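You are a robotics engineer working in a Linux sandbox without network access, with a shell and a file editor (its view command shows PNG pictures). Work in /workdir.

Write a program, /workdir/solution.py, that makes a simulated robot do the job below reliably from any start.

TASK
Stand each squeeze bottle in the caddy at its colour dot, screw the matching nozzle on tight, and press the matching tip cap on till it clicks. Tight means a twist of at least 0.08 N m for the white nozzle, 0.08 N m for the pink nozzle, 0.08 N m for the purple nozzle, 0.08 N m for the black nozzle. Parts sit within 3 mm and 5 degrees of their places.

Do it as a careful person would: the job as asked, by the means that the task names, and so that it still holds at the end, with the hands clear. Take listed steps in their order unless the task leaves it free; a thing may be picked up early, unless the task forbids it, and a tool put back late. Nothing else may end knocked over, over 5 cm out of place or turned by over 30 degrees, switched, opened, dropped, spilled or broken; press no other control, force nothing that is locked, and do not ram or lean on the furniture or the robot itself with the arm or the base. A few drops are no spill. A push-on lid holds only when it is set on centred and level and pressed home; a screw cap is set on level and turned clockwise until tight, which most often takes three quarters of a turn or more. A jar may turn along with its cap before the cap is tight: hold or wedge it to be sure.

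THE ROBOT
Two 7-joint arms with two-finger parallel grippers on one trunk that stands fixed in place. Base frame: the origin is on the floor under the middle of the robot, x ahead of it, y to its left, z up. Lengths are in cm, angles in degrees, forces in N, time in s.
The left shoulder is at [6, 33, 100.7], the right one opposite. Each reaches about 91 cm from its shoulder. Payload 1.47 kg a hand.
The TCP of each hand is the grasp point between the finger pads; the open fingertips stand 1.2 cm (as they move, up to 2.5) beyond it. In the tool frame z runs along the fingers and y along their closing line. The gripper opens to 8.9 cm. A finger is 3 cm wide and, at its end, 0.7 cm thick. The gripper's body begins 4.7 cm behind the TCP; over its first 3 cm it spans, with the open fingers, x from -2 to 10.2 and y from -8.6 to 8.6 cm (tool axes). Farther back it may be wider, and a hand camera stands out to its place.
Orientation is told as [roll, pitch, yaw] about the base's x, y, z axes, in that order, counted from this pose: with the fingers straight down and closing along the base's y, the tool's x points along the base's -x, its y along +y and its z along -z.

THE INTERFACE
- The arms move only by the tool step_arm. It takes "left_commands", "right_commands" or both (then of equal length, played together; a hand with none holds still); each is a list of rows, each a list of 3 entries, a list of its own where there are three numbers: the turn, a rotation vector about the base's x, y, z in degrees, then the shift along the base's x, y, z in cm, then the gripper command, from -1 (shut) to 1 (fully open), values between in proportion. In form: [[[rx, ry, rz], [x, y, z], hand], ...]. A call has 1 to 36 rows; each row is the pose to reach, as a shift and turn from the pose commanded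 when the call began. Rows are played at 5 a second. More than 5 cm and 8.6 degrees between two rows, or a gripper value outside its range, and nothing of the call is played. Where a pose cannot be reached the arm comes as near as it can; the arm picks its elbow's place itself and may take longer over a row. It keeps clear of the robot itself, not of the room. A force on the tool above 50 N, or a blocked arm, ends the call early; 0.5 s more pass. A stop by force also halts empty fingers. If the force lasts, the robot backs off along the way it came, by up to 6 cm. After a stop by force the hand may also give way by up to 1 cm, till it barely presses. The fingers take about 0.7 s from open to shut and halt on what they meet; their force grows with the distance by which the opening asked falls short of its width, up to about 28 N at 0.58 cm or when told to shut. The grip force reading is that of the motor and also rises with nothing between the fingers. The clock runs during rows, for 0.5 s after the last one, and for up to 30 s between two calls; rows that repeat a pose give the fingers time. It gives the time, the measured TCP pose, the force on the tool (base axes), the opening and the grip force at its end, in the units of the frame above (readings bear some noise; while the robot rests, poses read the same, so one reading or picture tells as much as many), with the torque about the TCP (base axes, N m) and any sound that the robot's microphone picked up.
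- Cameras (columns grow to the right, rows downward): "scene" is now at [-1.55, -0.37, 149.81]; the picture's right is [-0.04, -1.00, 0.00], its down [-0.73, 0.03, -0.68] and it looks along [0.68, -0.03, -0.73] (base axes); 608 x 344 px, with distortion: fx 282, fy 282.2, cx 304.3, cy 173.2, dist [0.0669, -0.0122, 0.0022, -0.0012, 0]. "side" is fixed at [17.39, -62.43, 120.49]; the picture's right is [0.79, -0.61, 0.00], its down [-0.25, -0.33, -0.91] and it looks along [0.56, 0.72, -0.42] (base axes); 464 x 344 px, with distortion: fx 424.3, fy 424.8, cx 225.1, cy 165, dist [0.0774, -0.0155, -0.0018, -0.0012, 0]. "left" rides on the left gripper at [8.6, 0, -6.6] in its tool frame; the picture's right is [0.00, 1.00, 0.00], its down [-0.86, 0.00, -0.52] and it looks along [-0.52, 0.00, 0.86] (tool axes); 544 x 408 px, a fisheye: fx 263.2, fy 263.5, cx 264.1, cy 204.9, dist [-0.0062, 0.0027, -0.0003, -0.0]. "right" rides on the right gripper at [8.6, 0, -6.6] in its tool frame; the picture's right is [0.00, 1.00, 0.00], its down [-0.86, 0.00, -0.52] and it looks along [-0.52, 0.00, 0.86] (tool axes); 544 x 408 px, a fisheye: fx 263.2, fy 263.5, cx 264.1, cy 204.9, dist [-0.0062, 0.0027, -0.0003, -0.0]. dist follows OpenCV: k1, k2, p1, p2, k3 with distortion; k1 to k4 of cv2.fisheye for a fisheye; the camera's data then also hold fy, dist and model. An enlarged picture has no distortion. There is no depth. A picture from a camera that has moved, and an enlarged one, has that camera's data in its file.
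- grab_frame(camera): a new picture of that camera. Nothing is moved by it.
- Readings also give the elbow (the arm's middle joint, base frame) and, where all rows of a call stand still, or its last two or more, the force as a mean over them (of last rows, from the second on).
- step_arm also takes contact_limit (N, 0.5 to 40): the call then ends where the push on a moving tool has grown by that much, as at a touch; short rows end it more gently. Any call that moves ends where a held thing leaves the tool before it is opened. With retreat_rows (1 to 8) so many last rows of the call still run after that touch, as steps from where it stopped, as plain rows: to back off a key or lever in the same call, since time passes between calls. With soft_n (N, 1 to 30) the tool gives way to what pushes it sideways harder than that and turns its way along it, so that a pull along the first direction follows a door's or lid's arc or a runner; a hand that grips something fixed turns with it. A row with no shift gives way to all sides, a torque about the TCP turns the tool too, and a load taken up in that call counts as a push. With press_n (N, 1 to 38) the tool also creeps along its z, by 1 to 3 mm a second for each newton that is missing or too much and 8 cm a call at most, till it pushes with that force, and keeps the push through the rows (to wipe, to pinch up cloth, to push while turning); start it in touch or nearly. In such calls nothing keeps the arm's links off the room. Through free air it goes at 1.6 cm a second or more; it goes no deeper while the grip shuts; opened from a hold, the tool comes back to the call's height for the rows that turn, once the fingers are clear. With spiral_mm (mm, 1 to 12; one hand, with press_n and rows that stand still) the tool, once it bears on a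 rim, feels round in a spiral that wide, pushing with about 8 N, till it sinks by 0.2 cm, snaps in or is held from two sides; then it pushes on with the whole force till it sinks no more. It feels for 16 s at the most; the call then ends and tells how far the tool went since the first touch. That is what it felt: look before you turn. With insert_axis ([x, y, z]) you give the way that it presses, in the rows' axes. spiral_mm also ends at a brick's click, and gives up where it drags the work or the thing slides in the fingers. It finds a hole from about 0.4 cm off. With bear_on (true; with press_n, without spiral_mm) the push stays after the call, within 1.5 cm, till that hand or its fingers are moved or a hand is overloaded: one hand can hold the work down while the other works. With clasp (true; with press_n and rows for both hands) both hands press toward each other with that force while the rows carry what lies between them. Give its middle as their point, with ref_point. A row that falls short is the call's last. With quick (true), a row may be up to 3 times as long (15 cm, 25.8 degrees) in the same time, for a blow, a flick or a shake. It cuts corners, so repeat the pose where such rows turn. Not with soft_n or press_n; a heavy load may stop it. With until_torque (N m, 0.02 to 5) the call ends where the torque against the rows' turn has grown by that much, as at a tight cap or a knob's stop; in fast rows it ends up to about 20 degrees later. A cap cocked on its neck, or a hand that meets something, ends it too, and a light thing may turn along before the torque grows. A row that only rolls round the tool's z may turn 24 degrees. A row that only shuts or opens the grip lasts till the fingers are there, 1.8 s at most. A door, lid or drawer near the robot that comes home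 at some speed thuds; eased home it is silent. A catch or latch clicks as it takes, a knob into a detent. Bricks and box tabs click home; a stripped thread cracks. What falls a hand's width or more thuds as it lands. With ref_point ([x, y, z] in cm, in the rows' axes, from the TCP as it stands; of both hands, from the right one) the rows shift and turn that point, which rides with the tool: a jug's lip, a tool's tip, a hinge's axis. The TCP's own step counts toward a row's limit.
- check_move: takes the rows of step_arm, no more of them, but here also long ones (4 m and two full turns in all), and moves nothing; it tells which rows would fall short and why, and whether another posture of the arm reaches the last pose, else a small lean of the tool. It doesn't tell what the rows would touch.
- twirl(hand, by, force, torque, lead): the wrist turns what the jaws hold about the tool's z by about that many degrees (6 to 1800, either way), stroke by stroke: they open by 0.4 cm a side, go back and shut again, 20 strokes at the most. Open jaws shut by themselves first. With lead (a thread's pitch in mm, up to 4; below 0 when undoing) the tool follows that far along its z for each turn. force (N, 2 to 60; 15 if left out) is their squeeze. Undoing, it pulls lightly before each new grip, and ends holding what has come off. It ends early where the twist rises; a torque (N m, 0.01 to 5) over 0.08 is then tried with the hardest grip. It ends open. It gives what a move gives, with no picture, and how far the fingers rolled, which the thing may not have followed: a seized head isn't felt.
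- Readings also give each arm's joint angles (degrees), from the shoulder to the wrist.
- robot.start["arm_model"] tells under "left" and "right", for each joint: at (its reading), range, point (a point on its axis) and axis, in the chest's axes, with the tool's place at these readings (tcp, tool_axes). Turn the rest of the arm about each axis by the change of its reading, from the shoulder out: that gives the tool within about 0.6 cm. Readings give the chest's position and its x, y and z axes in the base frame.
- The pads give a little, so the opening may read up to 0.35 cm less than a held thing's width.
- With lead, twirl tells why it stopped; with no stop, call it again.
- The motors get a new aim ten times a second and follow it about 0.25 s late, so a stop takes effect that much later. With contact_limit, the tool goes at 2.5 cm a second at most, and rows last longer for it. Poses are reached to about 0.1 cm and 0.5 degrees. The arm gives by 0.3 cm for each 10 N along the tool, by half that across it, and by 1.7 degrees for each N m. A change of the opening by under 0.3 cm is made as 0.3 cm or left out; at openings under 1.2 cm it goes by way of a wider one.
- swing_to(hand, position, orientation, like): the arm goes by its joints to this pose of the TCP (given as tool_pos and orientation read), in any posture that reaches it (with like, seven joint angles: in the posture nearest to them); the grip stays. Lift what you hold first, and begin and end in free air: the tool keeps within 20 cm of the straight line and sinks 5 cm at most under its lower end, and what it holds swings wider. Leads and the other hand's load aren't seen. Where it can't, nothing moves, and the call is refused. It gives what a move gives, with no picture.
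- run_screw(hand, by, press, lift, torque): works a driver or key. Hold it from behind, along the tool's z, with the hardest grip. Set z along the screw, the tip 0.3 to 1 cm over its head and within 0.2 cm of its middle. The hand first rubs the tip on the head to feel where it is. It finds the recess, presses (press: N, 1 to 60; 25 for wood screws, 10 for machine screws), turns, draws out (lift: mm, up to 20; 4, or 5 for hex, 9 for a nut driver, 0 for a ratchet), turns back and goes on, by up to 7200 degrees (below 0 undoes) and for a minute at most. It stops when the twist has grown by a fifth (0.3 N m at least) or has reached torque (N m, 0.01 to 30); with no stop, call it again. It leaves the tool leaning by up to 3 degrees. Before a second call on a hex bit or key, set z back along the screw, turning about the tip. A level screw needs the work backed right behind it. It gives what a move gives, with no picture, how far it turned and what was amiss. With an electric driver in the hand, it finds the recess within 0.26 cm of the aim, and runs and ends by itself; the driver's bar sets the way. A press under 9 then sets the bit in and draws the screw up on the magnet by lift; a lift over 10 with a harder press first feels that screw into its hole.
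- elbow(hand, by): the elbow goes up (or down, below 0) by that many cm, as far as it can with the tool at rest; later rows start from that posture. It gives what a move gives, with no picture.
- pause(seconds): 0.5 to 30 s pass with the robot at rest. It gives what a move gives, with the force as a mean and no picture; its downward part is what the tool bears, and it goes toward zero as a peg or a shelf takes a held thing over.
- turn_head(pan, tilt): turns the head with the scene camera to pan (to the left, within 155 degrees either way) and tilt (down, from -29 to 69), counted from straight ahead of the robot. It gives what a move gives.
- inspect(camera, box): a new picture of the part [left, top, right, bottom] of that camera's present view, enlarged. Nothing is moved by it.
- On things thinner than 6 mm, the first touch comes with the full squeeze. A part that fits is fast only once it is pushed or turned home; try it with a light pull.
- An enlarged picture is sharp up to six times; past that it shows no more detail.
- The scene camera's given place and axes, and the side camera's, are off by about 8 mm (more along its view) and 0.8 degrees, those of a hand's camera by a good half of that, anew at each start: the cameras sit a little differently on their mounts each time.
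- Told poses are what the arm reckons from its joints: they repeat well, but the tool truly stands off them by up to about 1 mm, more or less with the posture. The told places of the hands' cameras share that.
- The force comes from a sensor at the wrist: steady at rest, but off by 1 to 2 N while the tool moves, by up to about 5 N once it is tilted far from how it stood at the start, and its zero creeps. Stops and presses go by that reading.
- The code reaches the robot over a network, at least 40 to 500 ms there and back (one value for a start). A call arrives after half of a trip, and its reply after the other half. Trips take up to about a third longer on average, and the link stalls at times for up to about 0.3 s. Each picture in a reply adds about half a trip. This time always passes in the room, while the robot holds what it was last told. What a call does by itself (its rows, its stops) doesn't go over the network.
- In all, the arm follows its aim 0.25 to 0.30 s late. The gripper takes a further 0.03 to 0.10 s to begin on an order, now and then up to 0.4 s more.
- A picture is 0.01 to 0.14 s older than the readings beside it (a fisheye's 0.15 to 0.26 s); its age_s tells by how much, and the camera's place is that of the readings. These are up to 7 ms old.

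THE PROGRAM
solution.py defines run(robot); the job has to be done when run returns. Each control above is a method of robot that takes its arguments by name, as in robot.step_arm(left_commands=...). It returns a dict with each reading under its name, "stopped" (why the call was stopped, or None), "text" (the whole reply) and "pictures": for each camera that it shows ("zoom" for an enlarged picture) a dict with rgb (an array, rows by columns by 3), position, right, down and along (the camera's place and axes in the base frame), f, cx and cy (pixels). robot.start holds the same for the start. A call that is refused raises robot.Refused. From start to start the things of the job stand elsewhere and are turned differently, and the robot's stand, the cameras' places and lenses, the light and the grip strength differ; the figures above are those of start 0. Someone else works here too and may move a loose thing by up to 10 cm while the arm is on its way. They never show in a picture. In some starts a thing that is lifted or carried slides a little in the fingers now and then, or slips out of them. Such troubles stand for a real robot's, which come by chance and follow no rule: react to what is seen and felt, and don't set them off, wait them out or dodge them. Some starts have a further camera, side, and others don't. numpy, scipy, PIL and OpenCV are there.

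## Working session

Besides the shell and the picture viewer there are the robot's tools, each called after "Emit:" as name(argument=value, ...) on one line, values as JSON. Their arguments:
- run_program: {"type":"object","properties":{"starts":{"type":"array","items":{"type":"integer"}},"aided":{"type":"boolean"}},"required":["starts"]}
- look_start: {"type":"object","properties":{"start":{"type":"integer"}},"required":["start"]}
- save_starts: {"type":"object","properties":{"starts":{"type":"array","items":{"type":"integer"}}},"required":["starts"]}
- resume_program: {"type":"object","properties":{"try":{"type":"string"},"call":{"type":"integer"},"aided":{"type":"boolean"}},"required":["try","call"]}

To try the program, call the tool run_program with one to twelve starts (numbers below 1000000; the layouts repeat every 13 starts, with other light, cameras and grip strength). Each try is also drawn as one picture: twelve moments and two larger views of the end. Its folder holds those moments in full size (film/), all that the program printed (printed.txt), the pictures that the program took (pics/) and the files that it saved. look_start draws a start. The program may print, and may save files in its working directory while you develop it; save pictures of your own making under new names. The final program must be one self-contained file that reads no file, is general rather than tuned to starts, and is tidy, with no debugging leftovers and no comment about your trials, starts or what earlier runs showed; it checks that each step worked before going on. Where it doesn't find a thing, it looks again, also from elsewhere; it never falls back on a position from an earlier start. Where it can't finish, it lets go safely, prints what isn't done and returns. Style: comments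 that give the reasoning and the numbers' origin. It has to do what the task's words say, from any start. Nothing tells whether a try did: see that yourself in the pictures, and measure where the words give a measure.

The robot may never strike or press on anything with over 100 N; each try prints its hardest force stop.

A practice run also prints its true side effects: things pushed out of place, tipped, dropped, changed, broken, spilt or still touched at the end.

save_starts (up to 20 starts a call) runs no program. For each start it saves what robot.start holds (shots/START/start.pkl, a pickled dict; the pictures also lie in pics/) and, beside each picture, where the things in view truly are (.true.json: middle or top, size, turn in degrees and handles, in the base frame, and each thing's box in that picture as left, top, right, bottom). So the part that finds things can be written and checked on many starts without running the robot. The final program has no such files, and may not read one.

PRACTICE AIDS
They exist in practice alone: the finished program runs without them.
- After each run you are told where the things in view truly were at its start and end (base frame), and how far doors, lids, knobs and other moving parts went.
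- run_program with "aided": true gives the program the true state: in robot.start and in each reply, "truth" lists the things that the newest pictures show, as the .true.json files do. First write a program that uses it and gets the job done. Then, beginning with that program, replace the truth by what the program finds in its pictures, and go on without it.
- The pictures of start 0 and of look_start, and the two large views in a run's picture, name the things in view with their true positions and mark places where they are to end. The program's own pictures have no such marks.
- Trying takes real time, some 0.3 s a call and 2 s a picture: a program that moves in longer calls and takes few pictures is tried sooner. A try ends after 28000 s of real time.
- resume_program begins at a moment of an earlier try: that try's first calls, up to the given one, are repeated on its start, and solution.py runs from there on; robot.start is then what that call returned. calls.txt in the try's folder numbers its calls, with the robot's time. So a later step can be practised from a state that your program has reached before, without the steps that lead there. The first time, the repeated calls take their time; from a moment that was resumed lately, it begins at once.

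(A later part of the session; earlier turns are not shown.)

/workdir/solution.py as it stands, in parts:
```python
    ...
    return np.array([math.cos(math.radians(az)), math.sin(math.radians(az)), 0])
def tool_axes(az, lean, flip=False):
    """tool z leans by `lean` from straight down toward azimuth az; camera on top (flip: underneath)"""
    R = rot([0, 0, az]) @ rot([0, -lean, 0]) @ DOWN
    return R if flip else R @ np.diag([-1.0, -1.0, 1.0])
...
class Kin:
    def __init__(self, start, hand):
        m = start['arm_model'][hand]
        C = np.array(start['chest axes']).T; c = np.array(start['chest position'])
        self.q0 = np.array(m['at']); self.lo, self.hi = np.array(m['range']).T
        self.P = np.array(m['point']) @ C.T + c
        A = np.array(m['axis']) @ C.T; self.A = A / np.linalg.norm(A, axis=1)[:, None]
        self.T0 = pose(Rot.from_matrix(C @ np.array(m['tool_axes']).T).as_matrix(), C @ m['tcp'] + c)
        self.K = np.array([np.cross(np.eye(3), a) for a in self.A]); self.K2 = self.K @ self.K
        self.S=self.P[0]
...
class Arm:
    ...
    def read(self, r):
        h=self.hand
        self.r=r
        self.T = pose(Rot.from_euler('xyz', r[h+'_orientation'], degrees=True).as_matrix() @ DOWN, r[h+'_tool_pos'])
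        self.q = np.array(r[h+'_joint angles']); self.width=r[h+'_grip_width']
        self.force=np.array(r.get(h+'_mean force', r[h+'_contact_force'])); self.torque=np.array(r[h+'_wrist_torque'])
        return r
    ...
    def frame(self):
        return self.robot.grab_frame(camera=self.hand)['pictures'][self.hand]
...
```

View /workdir/v/a.png

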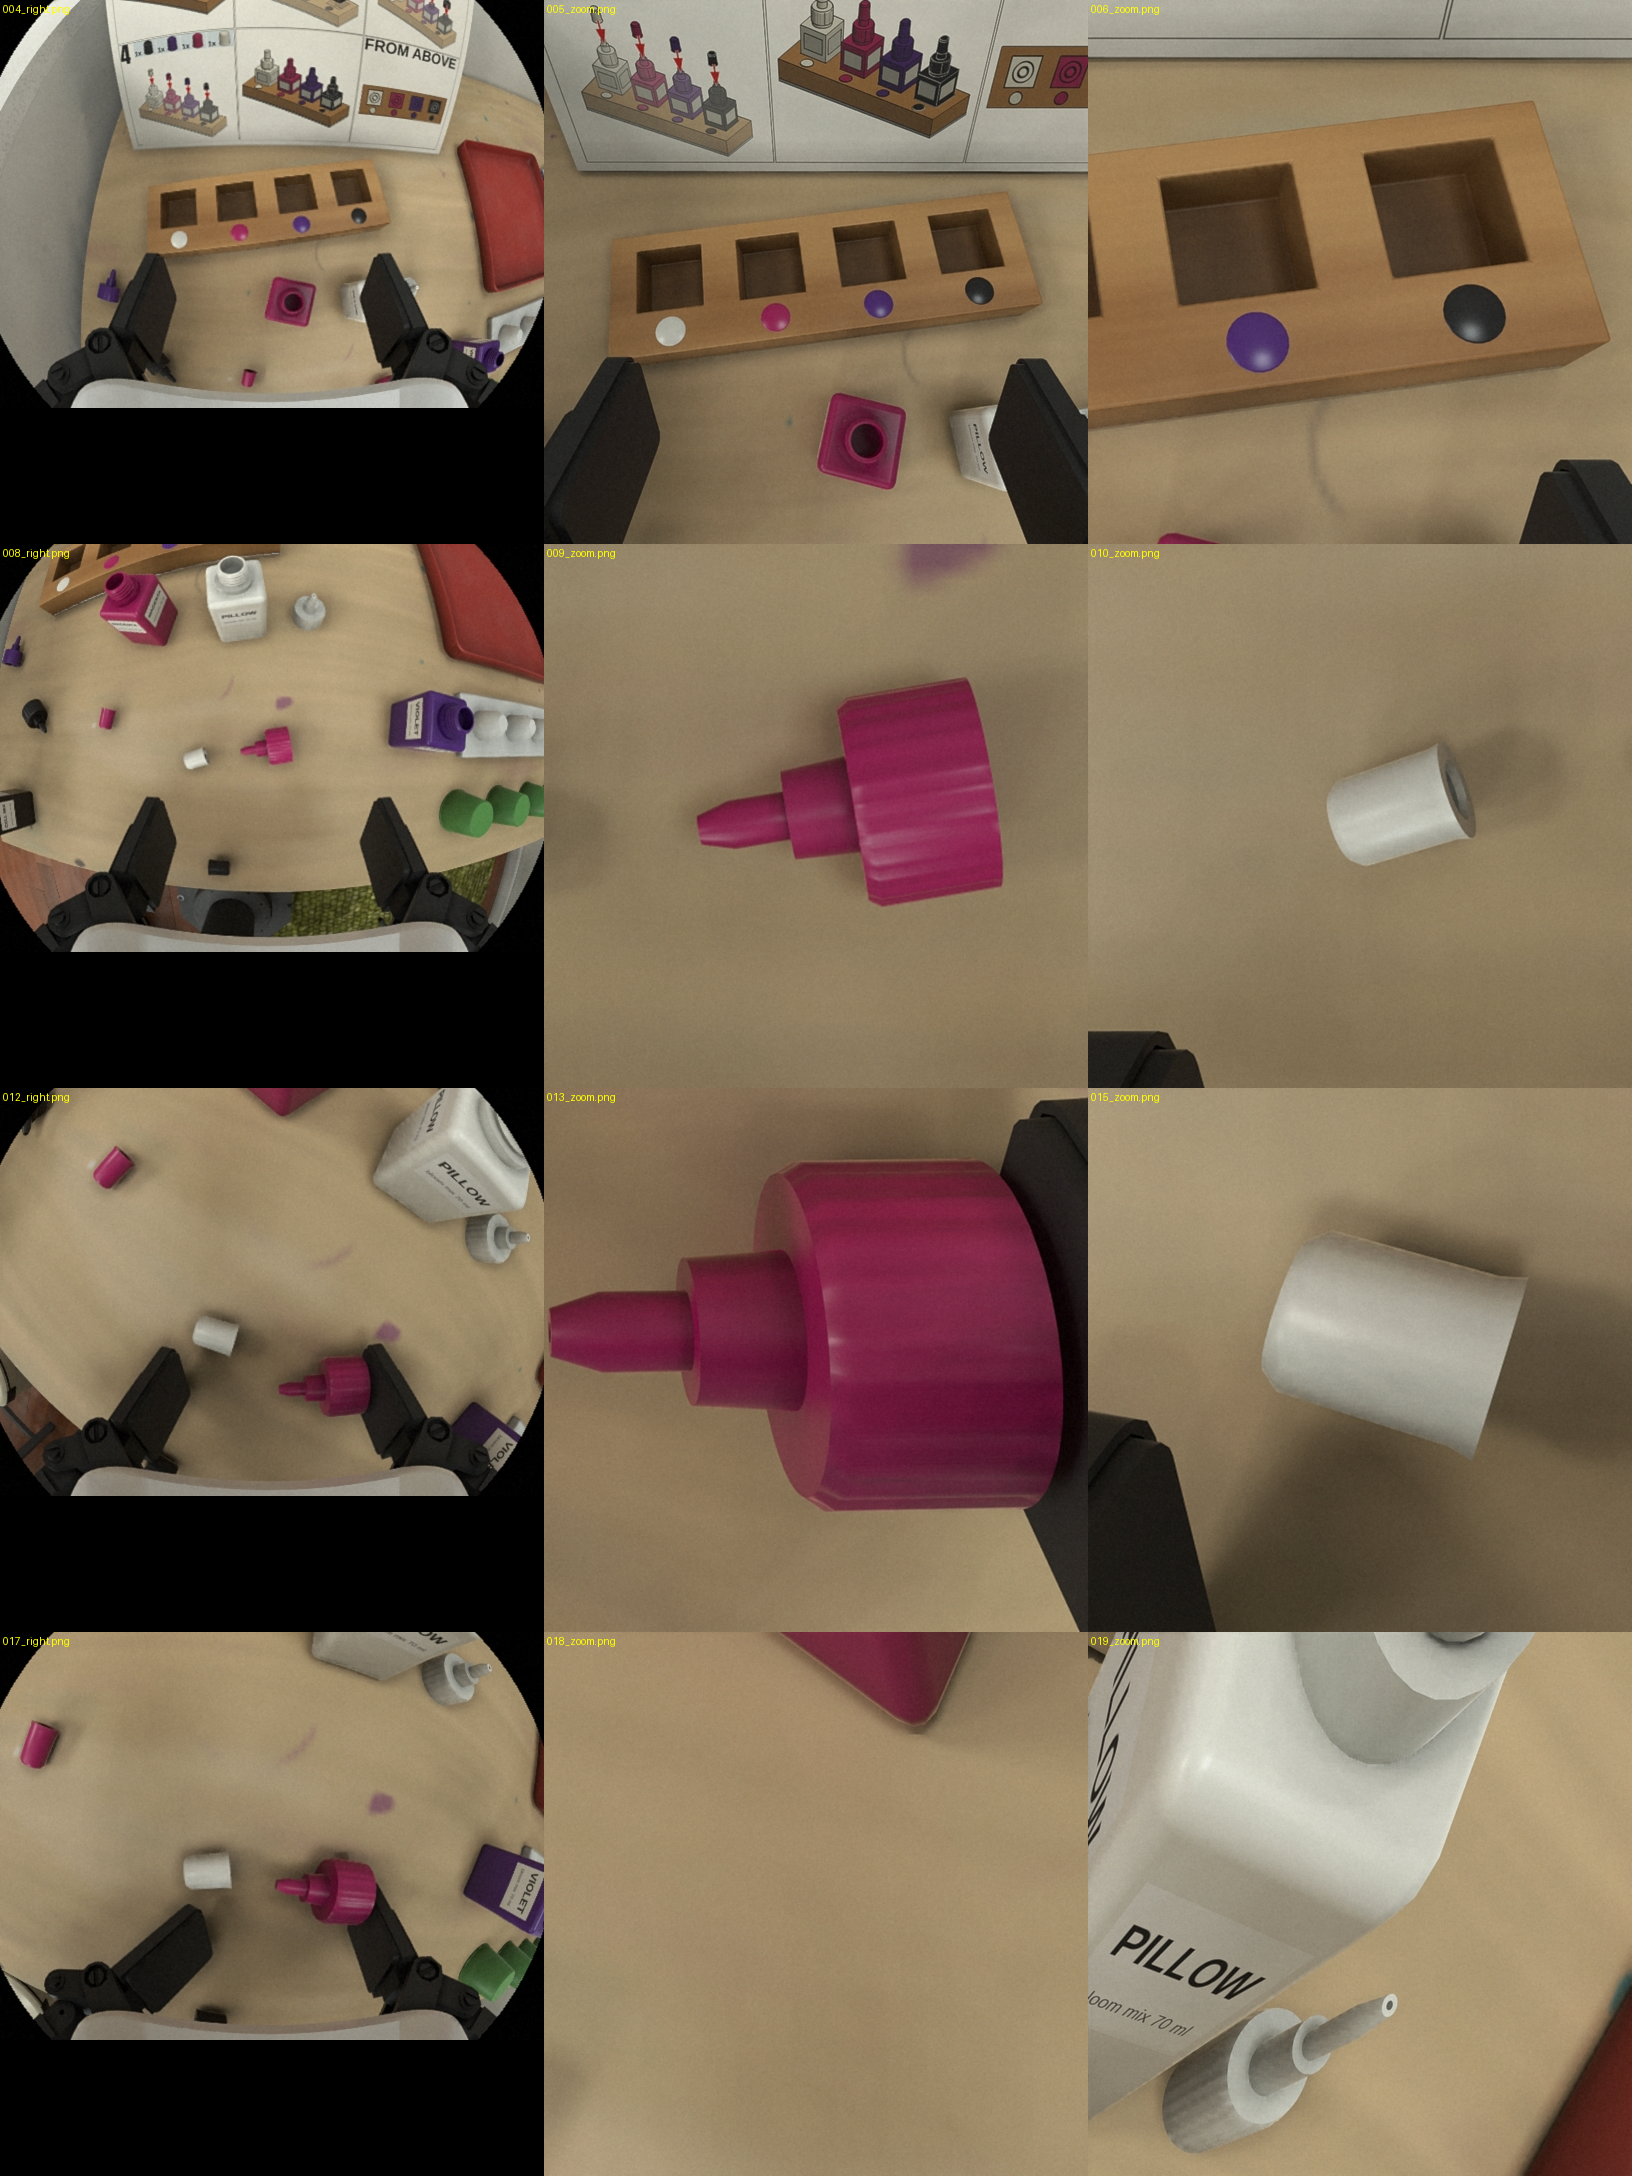

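```bash
cd /workdir; cat > dev.py <<'E'
import json, numpy as np, cv2
from PIL import Image
def load(path):
    p=json.load(open(path.replace('.png','.json')))
    p={k:(np.array(v,float) if isinstance(v,list) else v) for k,v in p.items()}
    p['rgb']=np.array(Image.open(path).convert('RGB')); return p
def back(p,uv,z):
    uv=np.array(uv,float)
    d=p['along']+((uv[:,0]-p['cx'])/p['f'])[:,None]*p['right']+((uv[:,1]-p['cy'])/p['f'])[:,None]*p['down']
    return p['position']+d*((z-p['position'][2])/d[:,2])[:,None]
E
cat > t1.py <<'E'
from dev import *
np.set_printoptions(precision=2,suppress=True,linewidth=150)
p=load('runs/004_start0/pics/005_zoom.png')
pts=np.array([(612,239),(1008,193),(1042,303),(638,251),(702,244),(703,304),(637,312),(736,240),(799,233),(805,292),(741,299),(833,227),(893,221),(906,279),(842,286),(928,215),(988,209),(1004,266),(942,272),(670,331),(776,317),(879,303),(979,290)])-[544,0]
X=back(p,pts,77.2)[:,:2]
u=X[1]-X[0]; print(np.linalg.norm(u), np.degrees(np.arctan2(u[1],u[0])),np.linalg.norm(X[2]-X[1])); s=25/np.linalg.norm(u); u/=np.linalg.norm(u); v=np.array([-u[1],u[0]])
c=(X[0]+X[2])/2; print(c)
print(np.c_[(X-c)@u,(X-c)@v]*s)
E
python3 t1.py
```

```text
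24.934142025313594 -82.36198537669182 7.32699606214139
[80.05 -0.39]
[[-12.46   3.67]
 [ 12.54   3.67]
 [ 12.46  -3.67]
 [-10.88   2.67]
 [ -7.01   2.63]
 [ -7.11  -1.18]
 [-10.9   -1.17]
 [ -4.94   2.63]
 [ -1.05   2.6 ]
 [ -1.15  -1.22]
 [ -4.9   -1.17]
 [  1.08   2.73]
 [  4.86   2.66]
 [  4.89  -1.2 ]
 [  1.06  -1.14]
 [  7.11   2.79]
 [ 10.96   2.72]
 [ 10.9   -1.15]
 [  7.12  -1.04]
 [ -9.04  -2.53]
 [ -2.99  -2.5 ]
 [  3.04  -2.44]
 [  9.02  -2.42]]
```

```bash
cd /workdir; cat >> dev.py <<'E'
def proj(pic,X):
    X=np.asarray(X,float)-pic['position']
    x,y,z=X@pic['right'],X@pic['down'],X@pic['along']
    if pic.get('model')=='fisheye':
        r=np.hypot(x,y)+1e-9; th=np.arctan2(r,z); k=pic['dist']
        s=th*(1+k[0]*th**2+k[1]*th**4+k[2]*th**6+k[3]*th**8)/r
        return np.stack([pic['cx']+pic['f']*x*s,pic['cy']+pic['fy']*y*s],-1)
    x,y=x/z,y/z
    if pic.get('model')=='radial':
        k=pic['dist']; r2=np.minimum(x*x+y*y,2.5); s=1+k[0]*r2+k[1]*r2*r2
        x,y=x*s+2*k[2]*x*y+k[3]*(r2+2*x*x), y*s+k[2]*(r2+2*y*y)+2*k[3]*x*y
    return np.stack([pic['cx']+pic['f']*x,pic['cy']+pic.get('fy',pic['f'])*y],-1)
def ortho(pic,z,x0=35,x1=115,y0=-40,y1=60,s=8,grid=True):
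    xs=x1-np.arange(int((x1-x0)*s))/s; ys=y1-np.arange(int((y1-y0)*s))/s
    X=np.stack(np.broadcast_arrays(xs[:,None],ys[None,:],z),-1)
    uv=proj(pic,X).astype(np.float32)
    im=cv2.remap(pic['rgb'],uv[...,0],uv[...,1],cv2.INTER_LINEAR)
    if grid:
        for x in range(int(np.ceil(x0/10)*10),int(x1),10):
            im[int((x1-x)*s)-1,::3]=(0,255,255); cv2.putText(im,str(x),(2,int((x1-x)*s)),0,0.4,(255,255,0))
        for y in range(int(np.ceil(y0/10)*10),int(y1),10):
            im[::3,int((y1-y)*s)-1]=(0,255,255); cv2.putText(im,str(y),(int((y1-y)*s),12),0,0.4,(255,255,0))
    return im
E
cat > t1.py <<'E'
from dev import *
a=ortho(load('shots/0/pics/000_left.png'),74); b=ortho(load('shots/0/pics/000_left.png'),91)
c=ortho(load('shots/1/pics/000_scene.png'),74); d=ortho(load('shots/1/pics/000_scene.png'),91)
Image.fromarray(np.vstack([np.hstack([a,b]),np.hstack([c,d])])).save('v/a.png')
E
python3 t1.py
```

```text
(no output)
```

View /workdir/v/a.png

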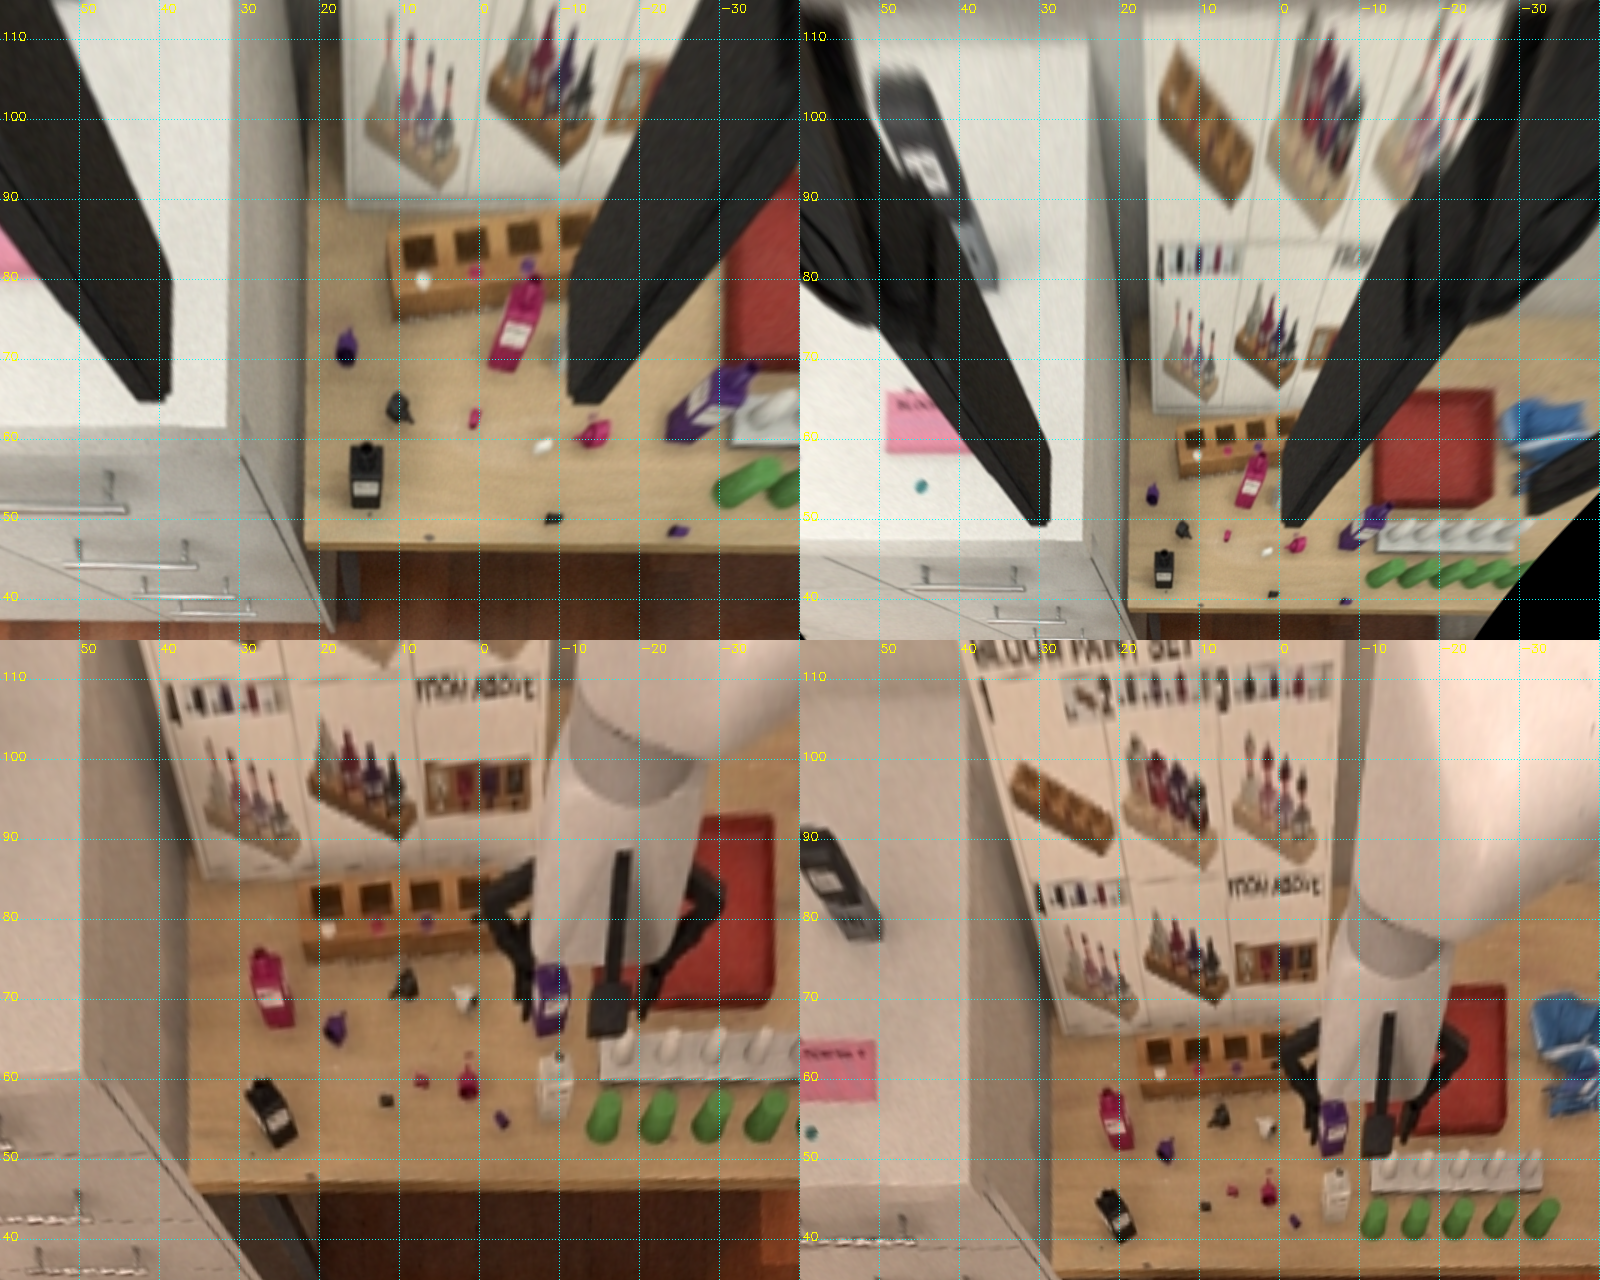

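```bash
cd /workdir
cat > src/a_geom.py <<'E'
import itertools
import math
import warnings

import cv2
import numpy as np
from scipy import ndimage, optimize
from scipy.spatial.transform import Rotation

UP = np.array([0.0, 0.0, 1.0])
DOWN = np.diag([-1.0, 1.0, -1.0])       # the tool's axes at orientation [0, 0, 0]


class Trouble(Exception):
    """A step did not work; the caller looks again and decides what comes next."""


# ---------------------------------------------------------------- poses (cm, degrees)

def unit(v):
    return v / np.linalg.norm(v, axis=-1, keepdims=True)


def rot(v):
    return Rotation.from_rotvec(np.radians(np.asarray(v, float))).as_matrix()


def rotvec(R):
    return np.degrees(Rotation.from_matrix(R).as_rotvec())


def pose(R, p):
    T = np.eye(4)
    T[:3, :3], T[:3, 3] = R, p
    return T


def apply(T, points):
    return np.asarray(points, float) @ T[:3, :3].T + T[:3, 3]


def shifted(T, d):
    return pose(T[:3, :3], T[:3, 3] + d)


def turned(T, v, about):
    R = rot(v)
    return pose(R @ T[:3, :3], R @ (T[:3, 3] - about) + about)


def between(A, B, s):
    v = rotvec(B[:3, :3] @ A[:3, :3].T)
    return pose(rot(v * s) @ A[:3, :3], A[:3, 3] + (B[:3, 3] - A[:3, 3]) * s)


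def heading(az):
    return np.array([math.cos(math.radians(az)), math.sin(math.radians(az)), 0.0])


def azimuth(v):
    return math.degrees(math.atan2(v[1], v[0]))


def wrap(angle, period=360.0):
    return (angle + period / 2) % period - period / 2


def tool_axes(az, lean):
    """Fingers closing level, the camera toward azimuth az, the fingers leaning that way from straight down."""
    return rot([0, 0, az]) @ rot([0, -lean, 0]) @ np.diag([1.0, -1.0, -1.0])


def spin(axis, degrees):
    """Rotation matrices about the y (1) or z (2) axis for an array of angles."""
    a = np.radians(degrees)
    i, j = (2, 0) if axis == 1 else (0, 1)
    R = np.zeros(np.shape(a) + (3, 3))
    R[..., axis, axis] = 1
    R[..., i, i] = R[..., j, j] = np.cos(a)
    R[..., j, i], R[..., i, j] = np.sin(a), -np.sin(a)
    return R


E
cat > src/b_arm.py <<'E'
# ---------------------------------------------------------------- the arm's geometry

FULL_OPEN = 8.9
FINGER_HALF = 1.5       # a finger is 3 cm wide


def tip_reach(width):
    """How far the fingertips stand beyond the TCP: they swing on 5.5 cm links, 1.2 cm when open, 2.5 at most."""
    return math.sqrt(5.5 ** 2 - (width / 2 - 0.87) ** 2) - 2.98


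def hand_balls(width):
    """The hand as balls (x, y, z, radius) in the tool frame, after the data sheet and the cameras' pictures."""
    tip, half = tip_reach(width), width / 2
    balls = [(8.6, 0, -6.6, 2.1), (6.5, 0, -9.3, 1.2), (4.6, 0, -12, 1.2), (0, 0, -15, 4.2)]
    for s in (-1, 1):
        balls += [(x, s * (half + 0.35), tip - z, 0.35) for x in (-1.15, -0.4, 0.4, 1.15) for z in (0.35, 1.1, 1.9)]
        balls += [(x, s * (half + 0.7), tip - z, 0.75) for x in (-0.75, 0.75) for z in (2.6, 3.8, 5.0)]
        balls += [(x, s * (half + 1.6), tip - 6.4, 1.3) for x in (-0.7, 0.7)]
        balls += [(0, s * (half + 3.0), tip - 8.3, 1.3), (0, s * 1.8, -10.5, 3.9), (0, s * 1.5, -7.0, 2.2)]
    return np.array(balls, float)


class Kinematics:
    """A seven-joint arm whose joints turn about z, y, z, y, z, y, z when it stands stretched upward."""

    def __init__(self, start, hand):
        model = start["arm_model"][hand]
        chest = pose(np.array(start["chest axes"]).T, start["chest position"])
        R, t, points, axes = np.eye(3), np.zeros(3), [], []
        for point, axis, angle in zip(model["point"], model["axis"], model["at"]):      # back to all joints at zero
            points.append(R @ point + t)
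            axes.append(R @ unit(np.array(axis)))
            R = rot(-angle * axes[-1]) @ R
            t = points[-1] - R @ point
        self.sign = np.sign(np.sum(axes, axis=1))
        self.shoulder = apply(chest, points[0])
        self.upper = (points[3] - points[0]) * [1, 0, 1]
        self.fore = (points[5] - points[3]) * [1, 0, 1]
        self.wrist = (R @ model["tcp"] + t - points[5]) * [1, 0, 1]
        self.tool = np.round(R @ np.array(model["tool_axes"]).T)
        self.low, self.high = np.array(model["range"]).T
        # Folded further than this, the hand and its camera come near the arm's own links.
        self.high[3], self.low[5], self.high[5] = 150, -55, 135

    def links(self, q):
        """For postures q (n by 7): each link's turn, and the places of the elbow, the wrist and the TCP."""
        q = np.atleast_2d(q) * self.sign
        R = list(itertools.accumulate((spin(2 - i % 2, q[:, i]) for i in range(7)), np.matmul))
        elbow = self.shoulder + R[2] @ self.upper
        wrist = elbow + R[3] @ self.fore
        return R, elbow, wrist, wrist + R[5] @ self.wrist

    def tool_pose(self, q):
        R, _, _, tcp = self.links(q)
        return pose(R[6][0] @ self.tool, tcp[0])

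    def balls(self, q, hand):
        """Centres (n by m by 3) and radii of balls that cover the arm and the balls `hand` of the tool frame."""
        R, elbow, wrist, tcp = self.links(q)
        parts = [(R[3], elbow, [(0, 5, 0, 6), (0, -5, 0, 6), (-6, 0, 6, 6.5), (-7.7, 0, 13, 5.5), (-7.7, 0, 20, 5.5)]),
                 (R[4], wrist, [(0, 4, 0, 4.5), (0, -4, 0, 4.5), (0, 2, -7, 5), (0, -2, -7, 5)]),
                 (R[5], wrist, [(-7.6, 0, -0.5, 4.8), (-7.6, 0, 5, 4.4)]),
                 (R[6] @ self.tool, tcp, hand)]
        centres = [np.einsum("nij,mj->nmi", turn, np.array(b)[:, :3]) + at[:, None] for turn, at, b in parts]
        return np.concatenate(centres, axis=1), np.concatenate([np.array(b)[:, 3] for _, _, b in parts])

    def slack(self, q):
        """Degrees to the nearest joint limit."""
        return np.minimum(q - self.low, self.high - q).min(axis=-1)

    def postures(self, T):
        """All postures for the tool pose T, sampled over the last joint."""
        q7 = np.arange(-168.0, 169.0, 3.0)
        R6 = T[:3, :3] @ self.tool.T @ spin(2, -q7)
        w = T[:3, 3] - R6 @ self.wrist - self.shoulder
        a, b = np.linalg.norm(self.upper), np.linalg.norm(self.fore)
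        straight = math.atan2(self.upper[0], self.upper[2]) - math.atan2(self.fore[0], self.fore[2])
        with np.errstate(invalid="ignore", divide="ignore"):
            q4 = np.degrees(straight + np.arccos((np.sum(w * w, 1) - a * a - b * b) / (2 * a * b)))
            # The forearm keeps a fixed angle to the shoulder-wrist line, and stands square to joint 6.
            w3, f3 = unit(self.upper + spin(1, q4) @ self.fore), spin(1, q4) @ UP
            cos = np.sum(w3 * f3, 1, keepdims=True)
            n3, w, y6 = unit(f3 - cos * w3), unit(w), R6[:, :, 1]
            along = np.sum(y6 * w, 1, keepdims=True)
            e1 = unit(y6 - along * w)
            c = -cos * along / np.sqrt((1 - cos ** 2) * (1 - along ** 2))
            found = []
            for side in (-1, 1):
                n = c * e1 + side * np.sqrt(1 - c * c) * np.cross(w, e1)
                R3 = np.stack([w, n, np.cross(w, n)], 2) @ np.stack([w3, n3, np.cross(w3, n3)], 1)
                M = np.swapaxes(R3 @ spin(1, q4), 1, 2) @ R6
                q5, q6 = np.arctan2(-M[:, 0, 1], M[:, 1, 1]), np.arctan2(-M[:, 2, 0], M[:, 2, 2])
                for s in (-1, 1):
                    q123 = [np.arctan2(s * R3[:, 1, 2], s * R3[:, 0, 2]), s * np.arccos(R3[:, 2, 2]),
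                            np.arctan2(s * R3[:, 2, 1], -s * R3[:, 2, 0])]
                    found.append(np.column_stack([*np.degrees(q123), q4, *np.degrees([q5, q6]), q7]) * self.sign)
            q = np.vstack(found)
            return q[(self.slack(q) > 6) & (q[:, 3] > math.degrees(straight) + 12)]

    def follow(self, q, T):
        """The posture after a straight move from q to T with the least joint motion, as the arm's own control does."""
        for _ in range(60):
            R, elbow, wrist, tcp = (x if isinstance(x, list) else x[0] for x in self.links(q))
            error = np.r_[T[:3, 3] - tcp, 20 * np.radians(rotvec(T[:3, :3] @ (R[6][0] @ self.tool).T))]
            if np.abs(error).max() < 0.03:
                return q if self.slack(q) > 2 else None
            axes = np.array([R[i][0][:, 2 - i % 2] for i in range(7)]) * self.sign[:, None]
            at = np.array([self.shoulder] * 3 + [elbow, wrist, wrist, tcp])
            J = np.vstack([np.cross(axes, tcp - at).T, 20 * axes.T])
            dq = np.degrees(J.T @ np.linalg.solve(J @ J.T + 0.5 * np.eye(6), error))
            q = q + dq * min(1.0, 8 / np.abs(dq).max())
        return None


E
cat > t1.py <<'E'
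import pickle,time
exec(open('src/a_geom.py').read()+open('src/b_arm.py').read())
np.set_printoptions(precision=1,suppress=True,linewidth=150)
d=pickle.load(open('shots/0/start.pkl','rb'))
for h in ('left','right'):
    k=Kinematics(d,h); print(k.sign,k.shoulder,k.upper,k.fore,k.wrist,k.tool)
    print(k.tool_pose(np.array(d[h+'_joint angles'])))
for h,p,az,lean in (('right',[80,-3,83],8,45),('right',[80,-3,83],22,88),('left',[81,9,83],-15,88),('left',[81,9,83],-15,50),('right',[60,-10,76.5],99,0)):
    k=Kinematics(d,h)
    T=pose(tool_axes(az,lean),p); t=time.time(); Q=k.postures(T); print(h,p,az,lean,len(Q),time.time()-t, max(np.abs(k.tool_pose(q)-T).max() for q in Q))
    Q=Q[(Q[:,1]>0)&(np.abs(Q[:,2])<80)]
    R,e,w,_=k.links(Q)
    for q,ee,ww in list(zip(Q,e,w))[::max(1,len(Q)//10)]: print('   ',q,ee,ww)
E
python3 t1.py
```

```text
[-1.  1. -1.  1. -1.  1. -1.] [  6.   33.  100.7] [ 5.3  0.  29.3] [-7.8 -0.  34.3] [-7.6  0.  24.7] [[-1. -0. -0.]
 [ 0. -1. -0.]
 [-0. -0.  1.]]
[[ -1.   -0.   -0.   36.3]
 [ -0.    1.    0.   14.9]
 [  0.    0.   -1.  108.2]
 [  0.    0.    0.    1. ]]
[1. 1. 1. 1. 1. 1. 1.] [  6.  -33.  100.7] [ 5.3  0.  29.3] [-7.7 -0.  34.2] [-7.6 -0.  24.7] [[-1.  0. -0.]
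 [-0. -1. -0.]
 [-0. -0.  1.]]
[[ -1.   -0.    0.   43.1]
 [ -0.    1.    0.  -16.6]
 [ -0.    0.   -1.  101.6]
 [  0.    0.    0.    1. ]]
right [80, -3, 83] 8 45 76 0.0015380382537841797 4.1744385725905886e-14
    [ 61.3  77.7 -62.7  70.   83.5  25.9 -21. ] [ 24.1  -9.7 104.6] [57.4 -3.4 95.4]
    [ 52.   65.7 -40.1  72.7  54.4  12.4 -12. ] [ 26.1 -12.7 109.1] [57.3 -4.6 95.2]
    [ 47.3  62.  -32.2  74.7  38.6   8.3  -3. ] [ 27.  -14.3 110.5] [57.3 -5.8 95.1]
    [ 43.8  59.9 -27.3  76.3  25.2   6.2   6. ] [ 27.6 -15.6 111.4] [57.5 -7.  95.1]
    [ 40.7  58.4 -23.8  77.2  12.8   5.1  15. ] [ 28.2 -16.7 112. ] [57.9 -8.1 95.3]
    [ 37.7  57.3 -20.8  77.5   0.9   4.8  24. ] [ 28.7 -17.8 112.4] [58.3 -9.2 95.5]
    [ 34.6  56.4 -17.7  77.3 -11.    5.   33. ] [ 29.3 -18.9 112.7] [ 58.8 -10.2  95.9]
    [ 31.1  55.8 -13.9  76.4 -23.3   6.   42. ] [ 29.8 -20.1 113. ] [ 59.5 -11.   96.4]
    [ 26.7  55.4  -8.5  75.  -36.5   7.9  51. ] [ 30.5 -21.5 113.1] [ 60.2 -11.8  97.1]
    [ 20.4  55.5   0.3  73.  -51.8  11.6  60. ] [ 31.4 -23.5 113. ] [ 61.  -12.3  97.8]
    [  7.6  58.1  21.4  70.4 -75.3  21.2  69. ] [ 32.9 -27.5 112. ] [ 61.8 -12.7  98.5]
    [ -14.    79.1   70.6   71.3 -114.8   48.9   66. ] [ 35.4 -35.2 104.5] [ 61.5 -12.6  98.3]
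right [80, -3, 83] 22 88 99 0.0007529258728027344 3.019806626980426e-14
    [ -9.7 106.3  79.8  73.  -24.4 -45.5 -72. ] [ 34.3 -32.6  91.6] [54.4 -5.6 81.5]
    [ -7.3  99.6  68.6  71.4 -22.3 -48.  -60. ] [ 34.9 -31.8  93.9] [54.5 -6.2 80.1]
    [ 52.3 101.3 -71.5  71.9  23.1 -47.3  63. ] [ 27.3 -13.6  93.3] [ 59.6 -18.6  80.4]
    [  53.1   67.4  -41.6   82.  -167.9   44.4 -150. ] [ 25.9 -12.3 108.3] [55.9 -8.6 90.4]
    [  61.    76.1  -54.6   81.1 -163.8   41.6 -138. ] [ 23.9  -9.5 104.8] [55.4 -7.4 89.5]
    [  66.5   86.   -65.8   79.9 -160.2   38.1 -126. ] [ 22.1  -8.  100.6] [55.  -6.5 88.3]
    [  69.7   96.3  -76.    78.6 -157.3   34.2 -114. ] [20.8 -7.6 96.2] [54.6 -5.8 87. ]
    [-24.9  93.6  73.4  79.  158.1  35.4 117. ] [ 34.5 -40.7  97.4] [ 59.8 -18.5  87.3]
    [-21.1  83.4  63.   80.3 161.2  39.2 129. ] [ 35.1 -39.2 101.7] [ 59.5 -17.7  88.6]
    [-15.1  73.7  51.4  81.4 165.   42.5 141. ] [ 35.1 -36.6 105.8] [ 59.1 -16.6  89.8]
left [81, 9, 83] -15 88 96 0.0006062984466552734 3.907985046680551e-14
    [ 54.1 106.  -78.5  79.   25.7 -44.4  72. ] [26.5 13.5 91.6] [59.  22.4 81.5]
    [ 52.4 101.  -71.   77.8  25.2 -46.5  63. ] [27.3 13.5 93.4] [58.8 22.  80.4]
    [ 50.   96.1 -63.   76.6  24.1 -48.5  54. ] [28.2 13.9 95.2] [58.6 21.4 79.4]
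    [-24.3  77.6  57.7  85.7 166.4  45.9 132. ] [ 34.5  41.  104.3] [58.8 20.8 88.9]
    [-28.4  85.5  65.8  85.  163.3  43.6 123. ] [ 34.1  42.8 100.8] [59.  21.5 88. ]
    [-31.3  93.8  73.2  84.2 160.5  40.9 114. ] [33.5 43.8 97.3] [59.1 22.1 87. ]
    [  68.6   99.7  -79.2   80.5 -154.7   30.1 -111. ] [21.3  8.1 94.8] [55.4  8.5 86.6]
    [  67.    92.2  -72.5   81.6 -155.7   33.3 -120. ] [22.1  8.1 98. ] [55.6  9.  87.7]
    [  64.3   84.6  -65.2   82.7 -157.2   36.5 -129. ] [ 23.1   8.6 101.3] [55.8  9.6 88.6]
    [  60.4   77.1  -57.3   83.7 -159.3   39.5 -138. ] [ 24.3   9.8 104.5] [56.  10.4 89.5]
    [  55.1   70.1  -48.3   84.6 -161.9   42.4 -147. ] [ 25.7  11.7 107.4] [56.3 11.3 90.2]
    [  48.2   63.9  -38.1   85.4 -164.9   44.9 -156. ] [ 27.2  14.2 109.9] [56.6 12.3 90.8]
    [  39.6   59.   -26.6   86.  -168.2   46.9 -165. ] [ 28.7  17.2 111.8] [56.9 13.4 91.2]
left [81, 9, 83] -15 50 115 0.0005609989166259766 5.684341886080802e-14
    [ 35.3  83.  -79.1  42.8 -78.1 -42.7 147. ] [ 32.8  20.4 103.3] [ 67.8  16.8 103.8]
    [ 17.2  54.4  -6.9  79.6 -51.1  -6.5  54. ] [ 31.9  25.7 113.5] [61.6 20.6 95.4]
    [ 20.3  53.9  -8.2  83.7 -27.9  -8.4  33. ] [ 31.4  24.4 113.8] [59.8 19.  94. ]
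    [21.7 53.7 -6.3 85.5 -6.3 -9.  12. ] [ 31.   23.7 113.9] [58.5 16.7 93.2]
    [22.8 53.8 -3.8 85.  15.1 -8.9 -9. ] [ 30.8  22.9 113.8] [57.8 14.  93.1]
    [ 24.6  54.5  -2.7  82.3  37.1  -7.9 -30. ] [ 30.6  22.  113.4] [57.7 11.3 93.8]
    [ 29.2  55.9  -7.1  77.4  62.2  -4.6 -51. ] [ 30.   20.3 112.8] [58.2  9.  95.2]
    [  26.6   72.5  -37.4   36.8 -127.3  -29.1  159. ] [ 33.6  22.8 105.5] [ 67.9  15.3 104.3]
    [ -21.    71.9   58.7   76.4 -112.8   29.4   66. ] [ 34.4  39.1 107.2] [62.6 21.1 96.5]
    [ 57.5  73.  -58.5  75.6 108.3  24.5 -57. ] [ 25.3  11.1 106.6] [58.5  8.4 95.7]
    [  14.6   71.7   25.4   35.5  131.9  -28.9 -150. ] [ 33.8  23.4 105.4] [ 65.8   9.1 103.9]
right [60, -10, 76.5] 99 0 47 0.0006392002105712891 4.263256414560601e-14
    [  75.6   75.3  -77.6   93.9   75.8   77.  -114. ] [ 18.1  -6.5 107. ] [ 52.7  -8.  101.2]
    [  68.6   58.1  -59.3   95.4   56.4   61.2 -108. ] [ 19.8 -10.2 113.9] [ 52.5  -8.8 101.2]
    [  61.    49.5  -46.8   96.7   43.5   53.6 -102. ] [ 21.3 -13.3 117. ] [ 52.4  -9.6 101.2]
    [ 52.9  44.1 -35.6  97.8  32.5  48.9 -96. ] [ 22.6 -16.1 118.8] [ 52.4 -10.4 101.2]
    [ 44.4  40.5 -24.9  98.5  22.4  45.9 -90. ] [ 23.7 -18.7 119.9] [ 52.5 -11.2 101.2]
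    [ 35.4  38.4 -14.2  99.   12.7  44.1 -84. ] [ 24.8 -21.2 120.5] [ 52.7 -12.  101.2]
    [ 26.3  37.5  -3.7  99.3   3.2  43.4 -78. ] [ 25.9 -23.6 120.8] [ 52.9 -12.7 101.2]
    [ 17.   37.6   6.9  99.2  -6.2  43.5 -72. ] [ 26.9 -26.  120.7] [ 53.2 -13.5 101.2]
    [  7.9  38.9  17.5  98.9 -15.7  44.6 -66. ] [ 27.9 -28.4 120.3] [ 53.6 -14.1 101.2]
    [ -0.9  41.5  28.2  98.3 -25.5  46.7 -60. ] [ 28.9 -30.9 119.6] [ 54.1 -14.8 101.2]
    [ -9.4  45.5  39.   97.5 -35.8  50.1 -54. ] [ 30.  -33.6 118.3] [ 54.6 -15.4 101.2]
    [-17.3  51.8  50.4  96.3 -47.3  55.6 -48. ] [ 31.1 -36.6 116.2] [ 55.2 -15.9 101.2]
    [-24.7  61.9  63.9  95.  -61.2  64.7 -42. ] [ 32.4 -40.  112.4] [ 55.9 -16.4 101.2]
```

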